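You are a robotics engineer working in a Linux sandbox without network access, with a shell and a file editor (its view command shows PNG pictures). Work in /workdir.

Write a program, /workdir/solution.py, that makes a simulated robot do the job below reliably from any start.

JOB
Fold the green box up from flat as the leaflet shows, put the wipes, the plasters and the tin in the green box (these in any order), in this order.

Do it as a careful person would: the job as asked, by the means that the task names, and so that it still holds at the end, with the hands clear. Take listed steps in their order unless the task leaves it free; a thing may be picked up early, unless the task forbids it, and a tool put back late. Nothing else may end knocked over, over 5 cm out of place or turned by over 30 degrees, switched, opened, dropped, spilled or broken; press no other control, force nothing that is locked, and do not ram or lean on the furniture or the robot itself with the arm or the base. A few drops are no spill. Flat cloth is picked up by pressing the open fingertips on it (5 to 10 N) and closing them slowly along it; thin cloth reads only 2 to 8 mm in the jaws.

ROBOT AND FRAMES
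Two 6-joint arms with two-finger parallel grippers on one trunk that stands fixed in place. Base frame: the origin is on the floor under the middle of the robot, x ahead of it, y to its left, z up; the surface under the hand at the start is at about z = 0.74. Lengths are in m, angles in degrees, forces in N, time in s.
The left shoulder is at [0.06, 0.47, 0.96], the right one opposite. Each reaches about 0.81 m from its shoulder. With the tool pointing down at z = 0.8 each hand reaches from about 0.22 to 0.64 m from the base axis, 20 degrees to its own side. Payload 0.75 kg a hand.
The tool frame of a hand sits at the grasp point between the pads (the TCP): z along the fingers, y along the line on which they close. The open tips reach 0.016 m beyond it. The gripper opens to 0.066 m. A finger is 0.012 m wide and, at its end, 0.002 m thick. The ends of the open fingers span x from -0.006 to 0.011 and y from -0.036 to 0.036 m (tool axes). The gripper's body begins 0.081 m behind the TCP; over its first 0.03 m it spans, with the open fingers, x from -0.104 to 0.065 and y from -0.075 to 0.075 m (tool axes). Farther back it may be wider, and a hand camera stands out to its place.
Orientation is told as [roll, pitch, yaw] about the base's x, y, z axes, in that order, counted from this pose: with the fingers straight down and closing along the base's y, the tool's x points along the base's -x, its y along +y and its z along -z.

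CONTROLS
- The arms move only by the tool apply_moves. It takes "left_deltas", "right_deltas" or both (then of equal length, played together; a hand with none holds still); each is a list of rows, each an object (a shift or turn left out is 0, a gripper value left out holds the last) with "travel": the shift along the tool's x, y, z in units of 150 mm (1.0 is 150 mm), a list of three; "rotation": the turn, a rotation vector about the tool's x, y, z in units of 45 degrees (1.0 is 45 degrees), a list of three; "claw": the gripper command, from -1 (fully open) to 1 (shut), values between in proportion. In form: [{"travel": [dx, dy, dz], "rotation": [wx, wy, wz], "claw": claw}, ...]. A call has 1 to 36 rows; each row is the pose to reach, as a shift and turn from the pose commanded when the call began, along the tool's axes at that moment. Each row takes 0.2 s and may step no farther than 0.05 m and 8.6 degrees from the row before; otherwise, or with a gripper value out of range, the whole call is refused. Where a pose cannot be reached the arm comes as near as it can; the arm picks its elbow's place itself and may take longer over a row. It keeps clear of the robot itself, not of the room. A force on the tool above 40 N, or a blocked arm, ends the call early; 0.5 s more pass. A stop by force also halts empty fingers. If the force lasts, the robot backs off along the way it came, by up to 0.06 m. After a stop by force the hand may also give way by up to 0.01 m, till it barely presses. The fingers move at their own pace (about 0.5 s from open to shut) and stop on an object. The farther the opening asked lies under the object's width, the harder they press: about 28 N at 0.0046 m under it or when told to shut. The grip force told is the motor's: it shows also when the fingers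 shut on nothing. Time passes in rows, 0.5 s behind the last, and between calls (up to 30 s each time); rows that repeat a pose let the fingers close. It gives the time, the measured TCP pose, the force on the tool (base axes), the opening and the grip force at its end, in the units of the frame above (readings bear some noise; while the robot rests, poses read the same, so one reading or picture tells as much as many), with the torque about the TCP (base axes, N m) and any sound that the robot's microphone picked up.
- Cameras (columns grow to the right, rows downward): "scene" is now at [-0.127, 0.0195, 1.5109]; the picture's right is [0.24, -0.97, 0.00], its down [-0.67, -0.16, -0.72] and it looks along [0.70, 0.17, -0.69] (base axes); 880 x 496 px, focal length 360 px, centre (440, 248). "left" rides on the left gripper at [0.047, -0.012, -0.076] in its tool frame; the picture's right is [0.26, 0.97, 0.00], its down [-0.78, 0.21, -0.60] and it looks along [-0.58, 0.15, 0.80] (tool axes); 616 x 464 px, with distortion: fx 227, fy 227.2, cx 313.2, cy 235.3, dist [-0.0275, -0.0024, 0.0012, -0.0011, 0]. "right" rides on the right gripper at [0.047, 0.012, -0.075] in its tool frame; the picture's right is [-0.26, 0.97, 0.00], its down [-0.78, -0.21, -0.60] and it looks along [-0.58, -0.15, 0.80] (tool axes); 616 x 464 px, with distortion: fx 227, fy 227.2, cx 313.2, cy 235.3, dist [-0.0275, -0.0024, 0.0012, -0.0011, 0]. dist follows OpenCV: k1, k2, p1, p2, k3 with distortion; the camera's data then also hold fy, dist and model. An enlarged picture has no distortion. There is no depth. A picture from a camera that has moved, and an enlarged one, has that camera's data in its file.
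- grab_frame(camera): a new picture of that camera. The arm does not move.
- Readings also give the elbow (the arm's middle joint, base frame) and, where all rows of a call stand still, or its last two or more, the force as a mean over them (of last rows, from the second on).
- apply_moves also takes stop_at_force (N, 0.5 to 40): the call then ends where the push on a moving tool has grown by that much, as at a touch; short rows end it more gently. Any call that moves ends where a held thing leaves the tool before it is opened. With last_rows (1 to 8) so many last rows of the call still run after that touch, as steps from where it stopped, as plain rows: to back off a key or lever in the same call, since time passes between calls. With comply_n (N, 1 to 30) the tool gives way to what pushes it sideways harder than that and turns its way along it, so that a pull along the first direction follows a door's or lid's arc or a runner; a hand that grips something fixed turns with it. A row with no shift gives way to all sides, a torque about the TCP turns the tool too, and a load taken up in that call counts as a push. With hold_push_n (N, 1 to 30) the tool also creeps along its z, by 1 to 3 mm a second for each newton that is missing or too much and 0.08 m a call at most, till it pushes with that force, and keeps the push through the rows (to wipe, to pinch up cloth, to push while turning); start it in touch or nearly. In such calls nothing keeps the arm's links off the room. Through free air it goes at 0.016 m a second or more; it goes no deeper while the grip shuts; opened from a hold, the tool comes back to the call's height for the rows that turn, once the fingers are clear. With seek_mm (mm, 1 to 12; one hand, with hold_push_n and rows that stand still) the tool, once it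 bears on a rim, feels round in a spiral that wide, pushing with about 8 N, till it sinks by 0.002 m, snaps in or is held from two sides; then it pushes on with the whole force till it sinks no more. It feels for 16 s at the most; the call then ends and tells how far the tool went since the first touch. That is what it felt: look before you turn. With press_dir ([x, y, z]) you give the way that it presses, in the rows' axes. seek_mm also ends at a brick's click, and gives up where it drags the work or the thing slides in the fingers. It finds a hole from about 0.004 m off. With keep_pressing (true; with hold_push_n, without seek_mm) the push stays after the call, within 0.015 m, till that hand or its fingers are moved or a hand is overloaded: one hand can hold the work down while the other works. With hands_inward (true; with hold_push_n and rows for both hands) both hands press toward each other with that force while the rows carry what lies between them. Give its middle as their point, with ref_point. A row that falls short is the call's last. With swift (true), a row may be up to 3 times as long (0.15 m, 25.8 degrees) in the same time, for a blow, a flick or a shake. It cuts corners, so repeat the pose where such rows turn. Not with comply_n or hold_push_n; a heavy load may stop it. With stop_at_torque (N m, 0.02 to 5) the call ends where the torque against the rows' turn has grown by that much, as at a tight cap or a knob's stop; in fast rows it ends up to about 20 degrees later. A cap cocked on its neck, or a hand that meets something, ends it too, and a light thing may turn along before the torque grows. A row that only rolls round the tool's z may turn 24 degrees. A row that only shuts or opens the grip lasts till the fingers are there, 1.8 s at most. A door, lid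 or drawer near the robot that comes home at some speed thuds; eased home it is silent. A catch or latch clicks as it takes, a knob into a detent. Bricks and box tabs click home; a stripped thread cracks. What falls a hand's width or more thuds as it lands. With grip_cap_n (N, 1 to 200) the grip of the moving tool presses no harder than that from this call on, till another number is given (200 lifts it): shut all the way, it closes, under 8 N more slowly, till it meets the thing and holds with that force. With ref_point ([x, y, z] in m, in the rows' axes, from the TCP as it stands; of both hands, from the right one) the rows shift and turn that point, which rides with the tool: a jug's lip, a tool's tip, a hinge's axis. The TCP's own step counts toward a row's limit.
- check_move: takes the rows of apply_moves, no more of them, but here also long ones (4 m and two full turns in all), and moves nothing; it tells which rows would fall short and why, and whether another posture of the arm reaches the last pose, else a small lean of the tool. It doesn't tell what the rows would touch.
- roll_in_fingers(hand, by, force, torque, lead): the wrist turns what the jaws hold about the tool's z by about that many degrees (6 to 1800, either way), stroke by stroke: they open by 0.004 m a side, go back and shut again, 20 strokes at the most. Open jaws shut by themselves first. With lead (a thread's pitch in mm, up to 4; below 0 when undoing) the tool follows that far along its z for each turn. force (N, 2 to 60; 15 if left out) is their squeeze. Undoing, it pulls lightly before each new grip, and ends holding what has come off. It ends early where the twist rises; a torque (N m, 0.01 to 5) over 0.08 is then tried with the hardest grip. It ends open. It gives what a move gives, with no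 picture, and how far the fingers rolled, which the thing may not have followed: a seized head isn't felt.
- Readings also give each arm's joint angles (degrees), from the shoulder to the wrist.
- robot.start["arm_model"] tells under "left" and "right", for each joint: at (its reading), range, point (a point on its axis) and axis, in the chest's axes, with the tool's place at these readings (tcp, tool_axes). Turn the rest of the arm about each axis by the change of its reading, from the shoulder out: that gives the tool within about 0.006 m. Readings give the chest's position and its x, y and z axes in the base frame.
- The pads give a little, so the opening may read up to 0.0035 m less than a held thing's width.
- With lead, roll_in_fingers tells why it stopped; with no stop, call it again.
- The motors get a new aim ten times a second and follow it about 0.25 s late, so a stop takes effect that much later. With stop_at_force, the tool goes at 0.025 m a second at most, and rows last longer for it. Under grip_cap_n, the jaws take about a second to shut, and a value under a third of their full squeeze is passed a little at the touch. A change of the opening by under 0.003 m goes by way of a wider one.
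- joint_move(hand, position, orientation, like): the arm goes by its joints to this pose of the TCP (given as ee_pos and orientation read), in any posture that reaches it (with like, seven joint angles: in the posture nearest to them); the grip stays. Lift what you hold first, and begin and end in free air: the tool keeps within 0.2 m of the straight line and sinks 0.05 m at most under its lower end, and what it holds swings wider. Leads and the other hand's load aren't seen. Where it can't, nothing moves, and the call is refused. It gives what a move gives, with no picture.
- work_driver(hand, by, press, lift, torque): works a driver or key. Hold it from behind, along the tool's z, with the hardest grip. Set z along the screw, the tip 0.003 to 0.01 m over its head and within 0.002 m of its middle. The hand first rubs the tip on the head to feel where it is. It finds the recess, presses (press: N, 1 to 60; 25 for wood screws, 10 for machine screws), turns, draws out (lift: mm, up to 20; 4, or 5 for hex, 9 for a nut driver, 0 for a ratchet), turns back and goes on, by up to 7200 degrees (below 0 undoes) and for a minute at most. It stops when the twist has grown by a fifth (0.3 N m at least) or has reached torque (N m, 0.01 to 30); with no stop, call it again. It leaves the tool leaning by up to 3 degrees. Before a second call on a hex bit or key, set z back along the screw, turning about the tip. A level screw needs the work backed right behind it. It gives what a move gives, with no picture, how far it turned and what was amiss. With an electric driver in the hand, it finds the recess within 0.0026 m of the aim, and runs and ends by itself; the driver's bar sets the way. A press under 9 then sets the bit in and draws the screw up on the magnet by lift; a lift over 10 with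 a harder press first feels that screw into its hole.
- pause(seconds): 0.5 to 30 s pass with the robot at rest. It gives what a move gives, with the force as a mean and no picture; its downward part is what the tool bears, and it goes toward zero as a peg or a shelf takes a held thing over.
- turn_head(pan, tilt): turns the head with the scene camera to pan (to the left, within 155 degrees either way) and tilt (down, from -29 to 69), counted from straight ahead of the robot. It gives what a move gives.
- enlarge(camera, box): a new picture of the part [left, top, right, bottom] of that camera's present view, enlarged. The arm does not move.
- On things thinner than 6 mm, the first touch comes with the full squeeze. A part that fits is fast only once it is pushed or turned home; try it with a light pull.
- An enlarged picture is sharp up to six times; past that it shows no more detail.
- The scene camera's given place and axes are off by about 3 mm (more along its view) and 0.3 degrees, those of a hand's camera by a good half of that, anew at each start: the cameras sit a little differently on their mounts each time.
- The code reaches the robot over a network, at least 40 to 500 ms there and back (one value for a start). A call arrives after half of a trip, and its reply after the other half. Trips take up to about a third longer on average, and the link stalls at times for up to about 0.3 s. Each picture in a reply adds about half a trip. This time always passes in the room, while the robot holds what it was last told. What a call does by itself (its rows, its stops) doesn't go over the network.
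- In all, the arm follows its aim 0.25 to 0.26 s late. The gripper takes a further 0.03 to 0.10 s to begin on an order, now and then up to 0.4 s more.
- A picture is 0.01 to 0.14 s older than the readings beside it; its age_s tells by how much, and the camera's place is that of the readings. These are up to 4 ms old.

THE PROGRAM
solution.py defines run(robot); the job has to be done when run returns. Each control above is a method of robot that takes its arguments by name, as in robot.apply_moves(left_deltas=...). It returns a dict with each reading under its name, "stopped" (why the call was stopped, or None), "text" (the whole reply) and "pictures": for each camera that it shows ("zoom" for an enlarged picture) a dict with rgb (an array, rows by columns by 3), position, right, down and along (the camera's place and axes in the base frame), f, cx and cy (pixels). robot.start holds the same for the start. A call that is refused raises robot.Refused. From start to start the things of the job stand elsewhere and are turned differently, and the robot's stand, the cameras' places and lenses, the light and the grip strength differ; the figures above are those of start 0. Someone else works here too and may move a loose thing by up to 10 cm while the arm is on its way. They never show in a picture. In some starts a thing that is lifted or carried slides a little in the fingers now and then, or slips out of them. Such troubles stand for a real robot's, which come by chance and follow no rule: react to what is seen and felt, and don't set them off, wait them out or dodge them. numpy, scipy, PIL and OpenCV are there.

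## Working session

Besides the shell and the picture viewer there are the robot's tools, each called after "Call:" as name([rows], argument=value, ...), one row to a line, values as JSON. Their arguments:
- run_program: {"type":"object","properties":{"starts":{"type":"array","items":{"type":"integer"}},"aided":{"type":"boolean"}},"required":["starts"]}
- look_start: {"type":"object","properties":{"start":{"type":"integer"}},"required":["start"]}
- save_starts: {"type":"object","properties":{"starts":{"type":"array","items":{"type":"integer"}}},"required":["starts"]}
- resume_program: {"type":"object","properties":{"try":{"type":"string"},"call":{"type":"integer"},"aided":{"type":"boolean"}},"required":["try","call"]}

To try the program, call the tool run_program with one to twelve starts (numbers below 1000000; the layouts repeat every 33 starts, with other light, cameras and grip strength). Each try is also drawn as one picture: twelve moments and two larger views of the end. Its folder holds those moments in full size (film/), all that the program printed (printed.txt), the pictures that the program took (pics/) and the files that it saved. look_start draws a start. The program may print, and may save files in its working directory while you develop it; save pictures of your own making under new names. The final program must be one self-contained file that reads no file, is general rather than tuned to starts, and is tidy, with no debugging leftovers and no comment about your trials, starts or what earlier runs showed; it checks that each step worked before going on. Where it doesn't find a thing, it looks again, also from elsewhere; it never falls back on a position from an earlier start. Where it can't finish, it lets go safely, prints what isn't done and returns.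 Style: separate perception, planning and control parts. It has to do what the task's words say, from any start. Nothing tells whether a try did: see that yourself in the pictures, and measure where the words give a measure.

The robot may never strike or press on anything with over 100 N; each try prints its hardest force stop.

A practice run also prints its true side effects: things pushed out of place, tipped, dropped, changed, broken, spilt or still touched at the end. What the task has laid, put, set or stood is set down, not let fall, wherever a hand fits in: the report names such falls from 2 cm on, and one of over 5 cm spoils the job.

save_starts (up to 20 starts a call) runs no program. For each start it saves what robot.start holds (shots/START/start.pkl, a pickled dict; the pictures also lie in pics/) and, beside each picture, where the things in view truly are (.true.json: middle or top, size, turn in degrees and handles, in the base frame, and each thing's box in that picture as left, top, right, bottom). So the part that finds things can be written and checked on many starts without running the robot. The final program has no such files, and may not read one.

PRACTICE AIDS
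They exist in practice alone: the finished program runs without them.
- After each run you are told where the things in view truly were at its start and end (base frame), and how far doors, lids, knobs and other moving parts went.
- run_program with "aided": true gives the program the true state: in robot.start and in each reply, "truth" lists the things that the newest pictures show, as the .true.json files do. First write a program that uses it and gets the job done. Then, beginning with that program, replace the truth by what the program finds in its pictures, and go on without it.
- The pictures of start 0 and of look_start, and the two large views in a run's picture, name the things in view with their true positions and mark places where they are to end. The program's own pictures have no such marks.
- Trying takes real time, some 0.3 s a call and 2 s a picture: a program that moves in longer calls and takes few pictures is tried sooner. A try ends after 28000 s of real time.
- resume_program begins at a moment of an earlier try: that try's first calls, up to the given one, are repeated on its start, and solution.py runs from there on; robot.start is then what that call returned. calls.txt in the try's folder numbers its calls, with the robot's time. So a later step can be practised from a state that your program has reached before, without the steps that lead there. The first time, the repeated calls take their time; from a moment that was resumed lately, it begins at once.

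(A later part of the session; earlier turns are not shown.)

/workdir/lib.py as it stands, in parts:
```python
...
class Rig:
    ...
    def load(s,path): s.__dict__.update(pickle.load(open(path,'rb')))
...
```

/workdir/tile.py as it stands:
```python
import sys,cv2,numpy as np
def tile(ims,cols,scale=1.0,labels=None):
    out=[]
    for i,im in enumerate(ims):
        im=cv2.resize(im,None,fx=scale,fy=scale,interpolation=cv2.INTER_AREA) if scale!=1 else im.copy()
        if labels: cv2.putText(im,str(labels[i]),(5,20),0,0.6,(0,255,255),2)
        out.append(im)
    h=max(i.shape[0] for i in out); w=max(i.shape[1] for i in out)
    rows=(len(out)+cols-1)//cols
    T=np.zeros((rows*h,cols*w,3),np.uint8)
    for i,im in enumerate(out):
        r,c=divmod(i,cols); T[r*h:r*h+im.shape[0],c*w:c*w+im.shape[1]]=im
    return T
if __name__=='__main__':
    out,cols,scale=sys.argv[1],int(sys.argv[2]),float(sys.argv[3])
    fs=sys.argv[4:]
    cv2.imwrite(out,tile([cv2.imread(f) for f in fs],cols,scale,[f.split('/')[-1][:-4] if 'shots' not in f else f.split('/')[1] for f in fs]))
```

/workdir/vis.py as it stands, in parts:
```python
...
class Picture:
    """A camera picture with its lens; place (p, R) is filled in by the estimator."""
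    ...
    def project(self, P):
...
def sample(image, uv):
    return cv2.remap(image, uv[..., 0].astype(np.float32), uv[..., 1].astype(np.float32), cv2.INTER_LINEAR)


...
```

View /workdir/v/a.png

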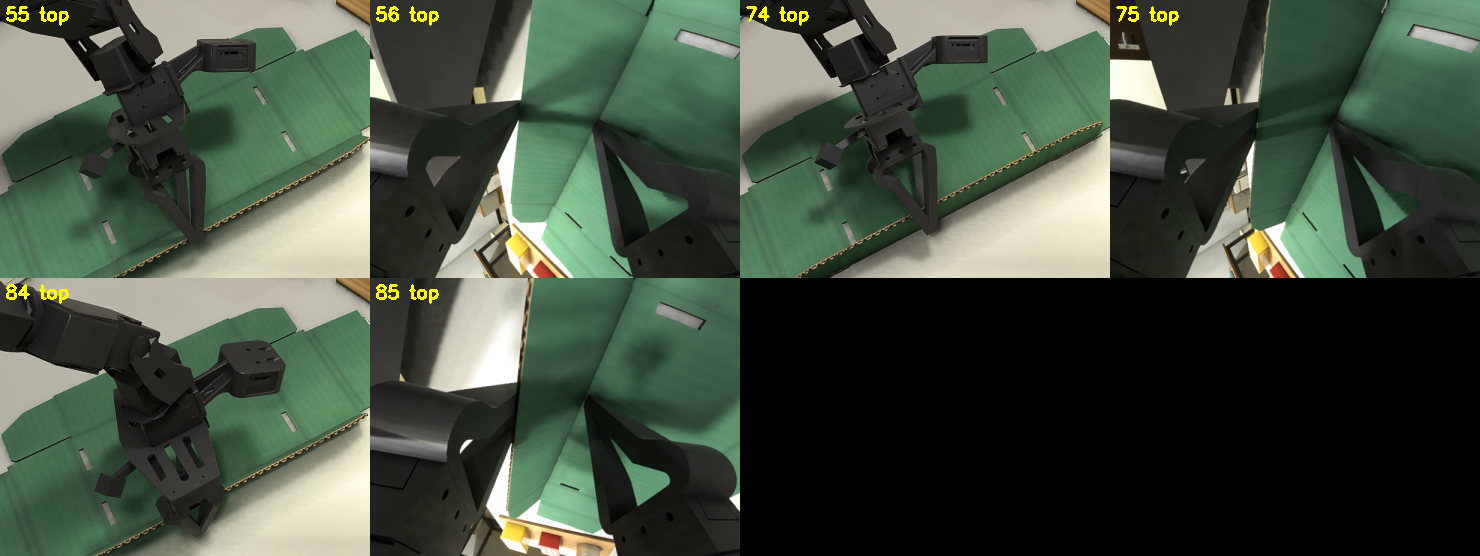

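```bash
cd /workdir
cat > t2.py <<'E'
from lib import *
s=pickle.load(open('shots/9/start.pkl','rb')); pic=Picture(s['pictures']['left'],'left'); p=np.array(s['left_ee_pos']); R=rpy(*s['left_orientation'])
ims=[]
for y in(-0.033,0.033):
    x,z=np.meshgrid(np.arange(-50,50,.2),np.arange(-75,25,.2))
    P=np.stack([x/1000,0*x+y,z/1000],-1)@R.T+p
    im=np.clip(sample(pic.rgb[...,::-1].astype('f4'),pic.project(P))**.6*14,0,255).astype('u1'); im=np.ascontiguousarray(im)
    for a in range(-50,50,10):
        for b in range(-70,25,10): cv2.circle(im,((a+50)*5,(b+75)*5),2,(0,0,255) if a and b else (255,0,0),-1)
    ims.append(im)
cv2.imwrite('v/a.png',tile(ims,2))
E
python3 t2.py
```

```text
(no output)
```

View /workdir/v/a.png

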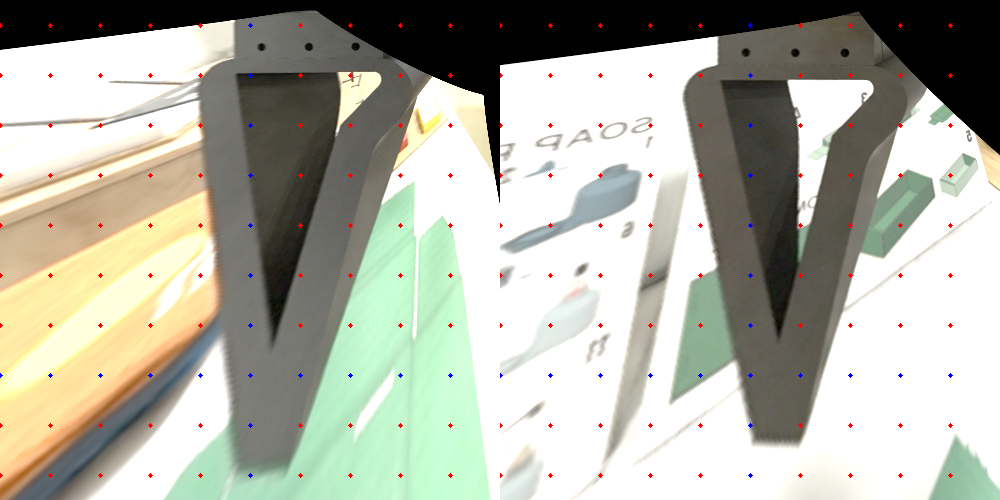

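```bash
cd /workdir && ls && cat kin.py
```

```text
__pycache__
ana1.py
ana2.py
err.pkl
geo.py
kin.py
lib.py
pics
rect.py
runs
shots
solution.py
start0
summ.py
t1.py
t2.py
tile.py
v
vis.py
import numpy as np
import cv2
from scipy.spatial.transform import Rotation

X, Y, Z = np.eye(3)
R_DOWN = np.diag([-1.0, 1.0, -1.0])
SHOULDER = {"left": np.array([0.06, 0.47, 0.96]), "right": np.array([0.06, -0.47, 0.96])}
SENSE = {"left": -1, "right": 1}
UPPER_ARM, FOREARM, HAND = np.array([0.06, 0.0, 0.3]), 0.3, 0.2
FLANGE_TO_TOOL = np.array([[0.0, 0, 1], [0, 1, 0], [-1, 0, 0]])


def unit(v):
    return np.asarray(v, float) / np.linalg.norm(v)


def turn(vec):
    """Rotation matrix of a rotation vector in degrees."""
    return cv2.Rodrigues(np.radians(np.asarray(vec, float)))[0]


def rot(axis, deg):
    return turn(unit(axis) * deg)


def rotvec(R):
    return Rotation.from_matrix(R).as_rotvec(degrees=True)


def rpy(roll, pitch, yaw):
    return rot(Z, yaw) @ rot(Y, pitch) @ rot(X, roll) @ R_DOWN


def chain(hand, q):
    """Tool pose for six joint angles, with each joint's axis and a point on it."""
    s, p = SENSE[hand], SHOULDER[hand]
    R, axes, points = np.eye(3), [], []
    links = (None, UPPER_ARM, FOREARM * X, None, None, HAND * X)
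    for axis, angle, link in zip((s * Z, Y, Y, s * X, Y, s * X), q - np.array([0, 0, 90, 0, 0, 0]), links):
        axes.append(R @ axis)
        points.append(p)
        R = R @ turn(axis * angle)
        if link is not None:
            p = p + R @ link
    return p, R @ FLANGE_TO_TOOL, np.array(axes), np.array(points)


def joints_for(hand, p, R):
    """Joint angles (elbow up, wrist bent down) of a tool pose, or None if it is too far."""
    s, upper = SENSE[hand], np.linalg.norm(UPPER_ARM)
    w = p - HAND * R[:, 2] - SHOULDER[hand]
    r, d = np.hypot(w[0], w[1]), np.linalg.norm(w)
    if not 0.05 < d < upper + FOREARM:
        return None
    yaw = np.degrees(np.arctan2(w[1], w[0]))
    rise = np.arctan2(w[2], r) + np.arccos((upper ** 2 + d * d - FOREARM ** 2) / (2 * upper * d))
    fore = np.degrees(np.arctan2(w[2] - upper * np.sin(rise), r - upper * np.cos(rise)))
    shoulder = 90 - np.degrees(np.arctan2(UPPER_ARM[0], UPPER_ARM[2]) + rise)
    W = (rot(Z, yaw) @ rot(Y, -fore)).T @ R @ FLANGE_TO_TOOL.T
    a, b, c = np.degrees([np.arctan2(W[1, 0], -W[2, 0]), np.arccos(np.clip(W[0, 0], -1, 1)), np.arctan2(W[0, 1], W[0, 2])])
    return np.array([s * yaw, shoulder, 90 - shoulder - fore, s * a, b, s * c])
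```

```bash
cd /workdir && cat vis.py
```

```text
from kin import *
TABLE_Z = 0.74
CARD = 0.0028


class Picture:
    """A camera picture with its lens; place (p, R) is filled in by the estimator."""

    def __init__(self, data, source, reading=None):
        self.source, self.reading, self.rgb = source, reading, data["rgb"]
        self.told_p = np.array(data["position"], float)
        self.told_R = Rotation.from_matrix(np.array([data["right"], data["down"], data["along"]]).T).as_matrix()
        self.p, self.R = self.told_p, self.told_R
        self.f = np.array([data["f"], data.get("fy", data["f"])])
        self.c = np.array([data["cx"], data["cy"]]) - 0.5
        self.k = np.array(data.get("dist", np.zeros(5)), float)
        image = self.rgb.astype(np.float32)
        self.light = image.mean(2)
        r, g, b = cv2.split(cv2.GaussianBlur(image, (0, 0), 0.8))
        self.green = (((g - np.maximum(r, (r + b) / 2)) > 0.075 * (r + g + b + 20)) & (g > b)).astype(np.float32)

    def local(self, P):
        return (P - self.p) @ self.R

    def project(self, P):
        Q = self.local(P)
        z = np.maximum(Q[..., 2], 0.01)
        x, y, k = Q[..., 0] / z, Q[..., 1] / z, self.k
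        r2 = np.minimum(x * x + y * y, 4.0)
        g = 1 + k[0] * r2 + k[1] * r2 * r2
        return np.stack([x * g + 2 * k[2] * x * y + k[3] * (r2 + 2 * x * x),
                         y * g + k[2] * (r2 + 2 * y * y) + 2 * k[3] * x * y], -1) * self.f + self.c

    def ahead(self, P, spread=1.8):
        Q = self.local(P)
        return (Q[..., 2] > 0.015) & (np.hypot(Q[..., 0], Q[..., 1]) < spread * Q[..., 2])

    def holds(self, uv, margin=3):
        h, w = self.light.shape
        return (uv[..., 0] > margin) & (uv[..., 0] < w - 1 - margin) & (uv[..., 1] > margin) & (uv[..., 1] < h - 1 - margin)

    def on_plane(self, uv, z):
        K = np.array([[self.f[0], 0, self.c[0]], [0, self.f[1], self.c[1]], [0, 0, 1]])
        xy = cv2.undistortPointsIter(np.array(uv, float).reshape(-1, 1, 2), K, self.k, None, None, (3, 30, 1e-9))[:, 0]
        rays = np.c_[xy, np.ones(len(xy))] @ self.R.T
        return self.p + rays * ((z - self.p[2]) / rays[:, 2:])


def sample(image, uv):
    return cv2.remap(image, uv[..., 0].astype(np.float32), uv[..., 1].astype(np.float32), cv2.INTER_LINEAR)


def build_panels():
    P = {"base": dict(parent=None, poly=[(98.3, -61.5), (98.3, 61.5), (-98.3, 61.5), (-98.3, -61.5)])}
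    for sy, n in ((-1, "F"), (1, "B")):
        P[n] = dict(parent="base", pivot=(0, 61.5 * sy), axis=(sy, 0, 0), poly=[(95, 61.5 * sy), (95, 119.5 * sy), (-95, 119.5 * sy), (-95, 61.5 * sy)])
        for sx, m in ((-1, "L"), (1, "R")):
            P[m + n] = dict(parent=n, pivot=(95 * sx, 0), axis=(0, -sx, 0), poly=[(x * sx, y * sy) for x, y in [(95, 64), (149, 65), (152, 67.6), (152, 102.2), (127, 115.5), (95, 117.3)]])
    for sx, m in ((-1, "L"), (1, "R")):
        for n, par, x0, x1, y0, y1 in (("o", "base", 98.3, 156.3, 63, 63), ("t", m + "o", 156.3, 163.2, 59, 58.7), ("i", m + "t", 163.2, 219.2, 58.7, 56.3)):
            P[m + n] = dict(parent=par, pivot=(x0 * sx, 0), axis=(0, -sx, 0), poly=[(x0 * sx, -y0), (x1 * sx, -y1), (x1 * sx, y1), (x0 * sx, y0)])
    for n, p in P.items():
        poly = np.array(p["poly"]) / 1000
        if np.sum(poly[:, 0] * np.roll(poly[:, 1], -1) - poly[:, 1] * np.roll(poly[:, 0], -1)) < 0:
            poly = poly[::-1]
        pts, tan = [], []
        for a, b in zip(poly, np.roll(poly, -1, 0)):
            L = np.linalg.norm(b - a)
            k = max(1, int(L / 0.006))
            pts += [a + (b - a) * (i + 0.5) / k for i in range(k)]
            tan += [(b - a) / L] * k
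        p["poly"], p["pts"], p["tan"] = (np.c_[np.array(a), np.zeros(len(a))] for a in (poly, pts, tan))
        p["line"] = [n] + (P[p["parent"]]["line"] if p["parent"] else [])
        if p["parent"]:
            p["pivot"], p["axis"] = np.r_[p["pivot"], 0] / 1000, np.array(p["axis"], float)
    return P


PANELS = build_panels()
HINGES = [n for n in PANELS if n != "base"]
MOVES_WITH = np.array([[h in p["line"] for h in HINGES] for p in PANELS.values()], float)


class Box:
    """Pose of the blank (x, y, z, two tilts, yaw) and the angles of its creases."""

    def __init__(self, x):
        self.x = np.array(x, float)
        self.p, self.yaw = self.x[:3], self.x[5]
        self.R = turn([self.x[3], self.x[4], 0]) @ rot(Z, self.yaw)
        self.angle = dict(zip(HINGES, self.x[6:]))
        self.frames = {"base": (self.p, self.R)}
        for n in HINGES:
            d = PANELS[n]
            (p, R), H = self.frames[d["parent"]], rot(d["axis"], self.angle[n])
            self.frames[n] = (p + R @ (d["pivot"] - H @ d["pivot"]), R @ H)

    def point(self, panel, local):
        p, R = self.frames[panel]
        return np.asarray(local) @ R.T + p

    def place(self, index, local):
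        p, R = (np.array([f[i] for f in self.frames.values()]) for i in (0, 1))
        return p[index] + np.einsum("nij,nj->ni", R[index], local)

    def with_angles(self, **angles):
        return Box(np.r_[self.x[:6], [angles.get(n, self.angle[n]) for n in HINGES]])


def silhouette(box, pic):
    mask = np.zeros(pic.light.shape, np.uint8)
    for n, (p, R) in box.frames.items():
        W = box.point(n, np.r_[PANELS[n]["pts"], PANELS[n]["poly"]])
        W = np.r_[W + R[:, 2] * CARD / 2, W - R[:, 2] * CARD / 2]
        W = W[pic.ahead(W, 2.4)]
        if len(W) > 2:
            cv2.fillConvexPoly(mask, cv2.convexHull(np.round(pic.project(W) * 8).astype(np.int32)), 1, cv2.LINE_8, 3)
    return mask


def outline(box, pic):
    """Model points on the silhouette: panel index, point in the blank, pixel, outward normal."""
    mask, out = silhouette(box, pic).astype(np.float32), []
    for k, (n, (p, R)) in enumerate(box.frames.items()):
        L, T = PANELS[n]["pts"], PANELS[n]["tan"]
        P = box.point(n, L)
        uv = pic.project(P)
        t = pic.project(P + T @ R.T * 1e-3) - uv
        nr = np.c_[t[:, 1], -t[:, 0]] / (np.linalg.norm(t, axis=1, keepdims=True) + 1e-9)
        nr *= np.where(((pic.project(P + np.cross(T, Z) @ R.T * 1e-3) - uv) * nr).sum(1) < 0, -1, 1)[:, None]
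        face = np.where(((pic.project(P + R[:, 2] * 1e-3) - uv) * nr).sum(1) < 0, -1, 1)
        L = L + np.outer(face, Z) * CARD / 2
        P = box.point(n, L)
        uv = pic.project(P)
        ok = pic.ahead(P) & pic.holds(uv) & (sample(mask, uv[:, None] + nr[:, None] * np.array([[2.0], [3.5], [6]])).max(1) < 0.3)
        out.append(np.c_[np.full(len(L), k), L, uv, nr][ok])
    o = np.concatenate(out)
    return o[:, 0].astype(int), o[:, 1:4], o[:, 4:6], o[:, 6:8]


def find_edges(pic, uv, nr, reach):
    """Offset along each normal of the nearest step from green card to a lighter ground."""
    m = 5
    s = np.arange(-reach - m, reach + m + 1)
    S = uv[:, None] + nr[:, None] * s[:, None]
    G, L, inside = sample(pic.green, S), sample(pic.light, S), pic.holds(S, 0)

    def w(A, k):
        return A[:, m + k:len(s) - m + k]

    before, step, after = w(L, 0) - w(L, -2), w(L, 1) - w(L, -1), w(L, 2) - w(L, 0)
    ok = (step >= after) & (step > before) & (step > 8) & w(inside, 4) & w(inside, -4) & (w(L, 3) > 1.25 * w(L, -3))
    ok &= (np.maximum.reduce([w(G, -2), w(G, -3), w(G, -5)]) > 0.5) & (w(G, 2) + w(G, 3) + w(G, 4) < 0.5)
    cost = np.where(ok, np.abs(s[m:-m]), 1e3)
    i, j = np.arange(len(uv)), cost.argmin(1)
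    a, b, c = before[i, j], step[i, j], after[i, j]
    return s[m:-m][j] + np.clip(0.5 * (a - c) / np.minimum(a - 2 * b + c, -1e-3), -1, 1), cost[i, j] < 1e3


ARM_SPREAD = [0.5, 0.6, 0.6, 2.5, 2.5, 2.5] + [0.006] * 3 + [0.3] * 3
MOUNT_SPREAD = [0.002] * 3 + [0.25] * 3
SCENE_SPREAD = [0.003, 0.003, 0.006, 0.3, 0.3, 0.3]
SHOT_SPREAD = np.array([0.0005] * 3 + [0.12] * 3)
BOX = slice(0, 18)
ARM = {"left": slice(18, 30), "right": slice(30, 42)}
MOUNT = {"left": slice(42, 48), "right": slice(48, 54), "scene": slice(54, 60)}
RAD = np.pi / 180


class Estimator:
    """One Gaussian belief over the box, the arms' joint offsets and the cameras' mounts."""

    def __init__(self):
        spread = np.r_[np.ones(18), ARM_SPREAD, ARM_SPREAD, MOUNT_SPREAD, MOUNT_SPREAD, SCENE_SPREAD]
        self.x, self.C = np.zeros(60), np.diag(spread ** 2)

    @property
    def box(self):
        return Box(self.x[BOX])

    def reset(self, index, value, spread):
        self.x[index] = value
        self.C[index, :] = 0
        self.C[:, index] = 0
        self.C[index, index] = np.square(spread)

    def loosen(self, shift=0.0, yaw=0.0, tilt=0.0, **angles):
        spread = np.r_[shift, shift, tilt * 0.002, tilt, tilt, yaw, [angles.get(n, 0) for n in HINGES]]
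        self.C[BOX, BOX] += np.diag(spread ** 2)

    def expect(self, spread, **angles):
        for n, a in angles.items():
            self.reset(6 + HINGES.index(n), a, spread)

    def true_tool(self, hand, reading, x=None):
        """True tool pose for a reading (position, axes, joints), with the joints' axes."""
        e, (p, R, q) = (self.x if x is None else x)[ARM[hand]], reading
        p0, R0 = chain(hand, q)[:2]
        p1, R1, axes, points = chain(hand, q + e[:6])
        B, s = turn(e[9:]), SHOULDER[hand]
        return s + e[6:9] + B @ (p1 + p - p0 - s), B @ R1 @ R0.T @ R, axes, points + e[6:9]

    def as_read(self, hand, p, R):
        """The pose and joints that the arm reads when its tool is truly at (p, R), or None."""
        e, s = self.x[ARM[hand]], SHOULDER[hand]
        B = turn(e[9:]).T
        q = joints_for(hand, s + B @ (p - s - e[6:9]), B @ R)
        return None if q is None else (*chain(hand, q - e[:6])[:2], q - e[:6])

    def locate(self, pic, x=None, shot=np.zeros(6)):
        """Sets the picture's true place; returns the motions (column, turn, pivot, shift) it depends on."""
        x = self.x if x is None else x
        p, R, motions, none = pic.told_p, pic.told_R, [], np.zeros(3)
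        if pic.source != "scene":
            tp, tR, axes, points = self.true_tool(pic.source, pic.reading, x)
            D, first = tR @ pic.reading[1].T, ARM[pic.source].start
            p, R = tp + D @ (p - pic.reading[0]), D @ R
            motions += [(first + i, axes[i], points[i], none) for i in range(6)]
            motions += [(first + 6 + i, none, none, e) for i, e in enumerate((X, Y, Z))]
            motions += [(first + 9 + i, e, points[0], none) for i, e in enumerate((X, Y, Z))]
        m, first = x[MOUNT[pic.source]] + shot, MOUNT[pic.source].start
        pic.p, pic.R = p + R @ m[:3], R @ turn(m[3:])
        motions += [(first + i, none, none, R[:, i]) for i in range(3)]
        return motions + [(first + 3 + i, R[:, i], pic.p, none) for i in range(3)]

    def linearise(self, pic, x, shot, index, local, nr):
        """Projected model points and the derivatives of their offsets along the normals."""
        box, motions = Box(x[BOX]), self.locate(pic, x, shot)
        P = box.place(index, local)
        uv = pic.project(P)
        g = np.stack([((pic.project(P + e * 1e-5) - uv) * nr).sum(1) / 1e-5 for e in (X, Y, Z)], 1)
        moment, J = np.cross(P, g), np.zeros((len(P), len(x)))

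        def rate(axis, pivot):
            return (moment @ axis + g @ np.cross(pivot, axis)) * RAD

        J[:, :3] = g
        for i, axis in enumerate((X, Y, box.R[:, 2])):
            J[:, 3 + i] = rate(axis, box.p)
        for i, n in enumerate(HINGES):
            J[:, 6 + i] = MOVES_WITH[index, i] * rate(box.frames[n][1] @ PANELS[n]["axis"], box.point(n, PANELS[n]["pivot"]))
        for column, axis, pivot, shift in motions:
            J[:, column] = -rate(axis, pivot) - g @ shift
        return uv, J

    def fit(self, pics, reaches=(30, 30, 20, 12, 8, 4, 3, 3), commit=True):
        """Aligns the model's outline with the pictures; returns the matched points per picture."""
        n, k = len(self.x), len(pics)
        prior, state = np.r_[self.x, np.zeros(6 * k)], np.r_[self.x, np.zeros(6 * k)]
        C = np.diag(np.r_[np.zeros(n), np.tile(SHOT_SPREAD, k)] ** 2)
        C[:n, :n] = self.C
        info = np.linalg.inv(C)
        for reach in reaches:
            matches = []
            for i, pic in enumerate(pics):
                self.locate(pic, state[:n], state[n + 6 * i:n + 6 * i + 6])
                index, local, uv, nr = outline(Box(state[BOX]), pic)
                if len(index):
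                    d, ok = find_edges(pic, uv, nr, reach)
                    matches.append((i, index[ok], local[ok], (uv + nr * d[:, None])[ok], nr[ok]))
            for _ in range(3):
                H, b, good = info.copy(), info @ (state - prior), [0] * k
                for i, index, local, target, nr in matches:
                    own = slice(n + 6 * i, n + 6 * i + 6)
                    uv, J = self.linearise(pics[i], state[:n], state[own], index, local, nr)
                    J = np.c_[J, np.zeros((len(J), 6 * k))]
                    J[:, own] = J[:, MOUNT[pics[i].source]]
                    r, scale = ((uv - target) * nr).sum(1), max(0.8, reach / 4)
                    w = 1 / (scale ** 2 + r ** 2) / 2
                    H, b = H + J.T @ (J * w[:, None]), b + J.T @ (w * r)
                    good[i] = int((np.abs(r) < 1.5).sum())
                state = state - np.linalg.solve(H, b)
        if commit:
            self.x, self.C = state[:n], np.linalg.inv(H)[:n, :n]
        return good


def draw(pic, box, scale=1):
    im = np.ascontiguousarray(cv2.resize(pic.rgb[..., ::-1], None, fx=scale, fy=scale))
    idx, L, uv, nr = outline(box, pic)
    if len(idx):
        d, ok = find_edges(pic, uv, nr, 3)
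        for u, o in zip(uv, ok):
            cv2.circle(im, tuple(np.round((u + .5) * scale - .5).astype(int)), 1, (255, 0, 255) if o else (0, 0, 255), -1)
    return im
```

```bash
cd /workdir && cat lib.py && cat solution.py && cat tile.py
```

```text
import time, pickle, os
from vis import *
from tile import tile
np.set_printoptions(precision=4,suppress=True,linewidth=200)
TIP=0.016
SHORT={'front wall':'F','back wall':'B','left front ear':'LF','right front ear':'RF','left back ear':'LB','right back ear':'RB','left outer wall':'Lo','left wall top':'Lt','left inner wall':'Li','right outer wall':'Ro','right wall top':'Rt','right inner wall':'Ri'}
def claw_for(w): return float(np.clip(1-2*w/0.066,-1,1))
def frame(z,y):
    z=unit(z); y=unit(y-z*(y@z)); return np.c_[np.cross(y,z),y,z]
class Rig:
    def __init__(s,robot):
        s.robot=robot; s.o=robot.start; s.cmd={h:s.read(h)[:2] for h in('left','right')}; s.est=Estimator()
        s.bias={h:(np.zeros(3),np.zeros(3)) for h in s.cmd}; s.ims=[]; s.labs=[]; s.T={}; s.calls=0
        s.scene=Picture(robot.start['pictures']['scene'],'scene') if 'scene' in robot.start.get('pictures',{}) else None
        s.note(s.o)
    def note(s,o):
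        s.seen=[]
        for t in o.get('truth',[]): s.T[t['name']]=t; s.seen.append(t['name'])
    def call(s,name,**kw):
        o=getattr(s.robot,name)(**kw); s.calls+=1; s.note(o)
        if 'left_ee_pos' in o: s.o=o
        return o
    def save(s,name):
        d={k:v for k,v in s.__dict__.items() if k not in('robot','ims','labs')}; pickle.dump(d,open(name+'.pkl','wb')); print('== saved',name,'at call',s.calls)
    def load(s,path): s.__dict__.update(pickle.load(open(path,'rb')))
    def read(s,h): return np.array(s.o[h+'_ee_pos']),rpy(*s.o[h+'_orientation']),np.delete(s.o[h+'_joint angles'],2)
    def tool(s,h): return s.est.true_tool(h,s.read(h))[:2]
    def send(s,h,P,quiet=False,**kw):
        for k in range(0,len(P),36):
            p0,Rc=s.cmd[h]; rows=[]
            for p,R,claw in P[k:k+36]:
                r={'travel':list(Rc.T@(p-p0)/0.15),'rotation':list(rotvec(Rc.T@R)/45)}
                if claw is not None: r['claw']=claw
                rows.append(r)
            s.call('apply_moves',**{h+'_deltas':rows},**kw); s.cmd[h]=(p,R)
            bad=s.o['stopped'] or any('reach' in k for k in s.o)
            if not quiet or bad: s.show(h)
            assert not any('reach' in k for k in s.o)
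            if bad: s.cmd[h]=s.read(h)[:2]; break
        return s.o
    def path(s,h,way,step=0.03,deg=7,**kw):
        """way: true poses (p,R,claw)"""
        P=[]; p0,Rc=s.cmd[h]
        for p,R,claw in way:
            a=s.est.as_read(h,np.array(p,float),R); assert a is not None,('unreachable',p)
            p,R=a[0]+s.bias[h][0],turn(s.bias[h][1])@a[1]; w=rotvec(Rc.T@R); s.aim=a
            n=int(max(1,np.ceil(np.linalg.norm(p-p0)/step),np.ceil(np.linalg.norm(w)/deg)))
            P+=[(p0+(p-p0)*(i+1)/n,Rc@turn(w*(i+1)/n),claw) for i in range(n)]
            p0,Rc=p,R
        return s.send(h,P,**kw)
    def go(s,h,p,R,claw=None,**kw): return s.path(h,[(p,R,claw)],**kw)
    def free(s,h,p,R,claw=None,**kw):
        s.bias[h]=(np.zeros(3),np.zeros(3)); a=s.est.as_read(h,np.array(p,float),R); assert a is not None,('unreachable',p)
        s.aim=a; q0=joints_for(h,*s.cmd[h]); q0=s.read(h)[2] if q0 is None else q0; q1=a[2]
        assert q1[4]>8 and q1[1]<69.5 and abs(q1[5])<174,q1
        for n in range(1,200):
            P=[s.cmd[h]]+[chain(h,q0+(q1-q0)*(i+1)/n)[:2] for i in range(n)]
            if all(np.linalg.norm(u[0]-v[0])<0.04 and np.linalg.norm(rotvec(u[1].T@v[1]))<8.3 for u,v in zip(P,P[1:])): break
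        return s.send(h,[(p,R,claw) for p,R in P[1:]],**kw)
    def settle(s,h,p,R,n=3,gain=0.8,**kw):
        for i in range(n):
            tp,tR=s.tool(h); e=p-tp; w=rotvec(R@tR.T)
            if np.linalg.norm(e)<0.0008 and np.linalg.norm(w)<0.4: break
            s.bias[h]=(s.bias[h][0]+gain*e,s.bias[h][1]+gain*w); s.go(h,p,R,**kw)
    def show(s,h):
        o=s.o; p,R=s.tool(h); b=s.est.box; rp,rR,q=s.read(h)
        extra=[(k,v) for k,v in o.items() if not k.startswith(('left_','right_','chest','head','left joints','right joints')) and k not in('text','time','stopped','truth','pictures')]
        tip=np.round(b.R.T@(p+R[:,2]*TIP-b.p)*1000+[0,0,CARD*500],1)
        print(s.calls,'t',o['time'],h[0],'tip',tip,'err',np.round((rp-s.aim[0])*1000,1),np.round(rotvec(rR@s.aim[1].T),1),'F',o[h+'_wrist_force'],'w',o[h+'_gripper_width'],o[h+'_grip_force'],o['stopped'] or '',extra or '',s.truth())
    def truth(s):
        b=s.T.get('green box')
        if b is None: return ''
        return '| %s %s t%s '%(b['centre'],b['yaw'],b['tilt'])+' '.join('%s=%g'%(v,s.T['green box '+k]['now']) for k,v in SHORT.items() if 'green box '+k in s.seen and abs(s.T['green box '+k]['now'])>0.5)
    def grab(s,h):
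        o=s.call('grab_frame',camera=h); pic=Picture(o['pictures'][h],h,None if h=='scene' else s.read(h))
        if h=='scene': s.scene=pic
        return pic
    def zoom(s,pt,half):
        u,v=s.scene.project(np.array(pt)); w=half*1.77; u=np.clip(u,w,880-w); v=np.clip(v,half,496-half)
        o=s.call('enlarge',camera='scene',box=[int(u-w),int(v-half),int(u+w),int(v+half)]); return Picture(o['pictures']['zoom'],'scene')
    def keep(s,pic,lab='',model=False):
        im=draw(pic,s.est.box) if model else np.ascontiguousarray(pic.rgb[...,::-1])
        if im.shape[1]>700: im=im[16:480,132:748]
        s.ims.append(im); s.labs.append('%d %s'%(s.calls,lab))
    def sheet(s,cols=3,scale=1):
        if s.ims: cv2.imwrite('/workdir/v/a.png',tile(s.ims,cols,scale,s.labs))
    def snap(s,h,lab='',half=60):
        s.keep(s.zoom(s.est.box.p+[0,0,.03],half),lab)
        if h: s.keep(s.grab(h),lab)
        print('   snap',lab,s.truth())
def pick(h,p,R):
    """R or R spun half a turn, whichever suits the wrist"""
    c=[(abs(q[5]),i,Q) for i,Q in enumerate((R,R@rot(Z,180))) if (q:=joints_for(h,p,Q)) is not None]
    return min(c)[2]
def calibrate(g,hands=('left',)):
    b=g.T['green box']; c=np.r_[b['centre'][:2],TABLE_Z+CARD/2]
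    g.est.reset(np.arange(18),np.r_[c,0,0,b['yaw'],np.zeros(12)],np.r_[3e-4,3e-4,1e-4,.02,.02,.3,[.05]*12])
    for h in hands:
        sh=SHOULDER[h]; az=np.degrees(np.arctan2(c[1]-sh[1],c[0]-sh[0])); pics=[]; k=1 if h=='left' else -1
        far=np.linalg.norm((c-sh)[:2]); lean=np.clip((far-0.5)*200,0,50); back=rot(Z,az)@X*max(0.02,far-0.58)
        for dz,roll,pitch,spin in((.17,0,5,0),(.12,25,-10,70),(.12,-25,-10,-70),(.14,0,-20,20)):
            R=rot(Z,az)@rot(X,roll)@rot(Y,pitch-lean)@rot(Z,spin)@R_DOWN
            g.free(h,c+[0,0,dz]-back,R,claw=-1,quiet=True); pics.append(g.grab(h))
            if len(pics)==1:
                e=Estimator(); e.x=g.est.x.copy(); e.C=g.est.C.copy(); g.est.fit(pics,reaches=(40,40,25,12,8,4,3))
            else: print(g.est.fit(pics[-1:]))
        print('calib',h,g.est.x[ARM[h]],g.est.x[MOUNT[h]])
import os,sys
sys.path.insert(0,"/workdir")
from lib import *
def run(robot):
    g=Rig(robot); h='left'; g.load('/workdir/runs/009_start9/down.pkl')
    b=g.est.box
    out=-b.R[:,1]; axis=np.cross(out,Z)
    R=pick(h,b.p,frame(-Z,out))
    inner=b.point('base',[-0.03,-0.0575,CARD/2])
    def pose(roll,press,w=0.066):
        Rr=rot(axis,roll)@R; o=rot(axis,roll)@out
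        return inner+o*w/2-Rr[:,2]*TIP-Z*press,Rr
    F=lambda:g.T['green box front wall']['now']
    d=0.007
    for k,(cap,top) in enumerate(((12,12),(12,24),(12,40),(12,48),(12,48))):
        g.go(h,*pose(-2.5,d),quiet=True); g.go(h,*pose(-2.5,d,0.06),claw=claw_for(0.04),grip_cap_n=cap,quiet=True)
        log=[(F(),g.o['left_gripper_width'],g.o['left_grip_force'])]
        for a in range(4,top+1,4):
            g.path(h,[(*pose(x,d,g.o['left_gripper_width']),None) for x in (a-2,a)],quiet=True); log.append((F(),g.o['left_gripper_width'],g.o['left_grip_force']))
            if g.o['left_grip_force']<1: break
        print(' '.join('%g/%.1f/%.0f'%(a,w*1000,f) for a,w,f in log))
        if k>1: g.snap(h,'top')
        g.go(h,*pose(a,-0.001),claw=-1,quiet=True); g.go(h,*pose(a,-0.001),quiet=True); print('released',F())
        g.go(h,*pose(-2.5,-0.003),quiet=True); print('back',F(),g.truth())
    g.save('end')
    g.sheet(4,0.6)
import sys,cv2,numpy as np
def tile(ims,cols,scale=1.0,labels=None):
    out=[]
    for i,im in enumerate(ims):
        im=cv2.resize(im,None,fx=scale,fy=scale,interpolation=cv2.INTER_AREA) if scale!=1 else im.copy()
        if labels: cv2.putText(im,str(labels[i]),(5,20),0,0.6,(0,255,255),2)
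        out.append(im)
    h=max(i.shape[0] for i in out); w=max(i.shape[1] for i in out)
    rows=(len(out)+cols-1)//cols
    T=np.zeros((rows*h,cols*w,3),np.uint8)
    for i,im in enumerate(out):
        r,c=divmod(i,cols); T[r*h:r*h+im.shape[0],c*w:c*w+im.shape[1]]=im
    return T
if __name__=='__main__':
    out,cols,scale=sys.argv[1],int(sys.argv[2]),float(sys.argv[3])
    fs=sys.argv[4:]
    cv2.imwrite(out,tile([cv2.imread(f) for f in fs],cols,scale,[f.split('/')[-1][:-4] if 'shots' not in f else f.split('/')[1] for f in fs]))
```

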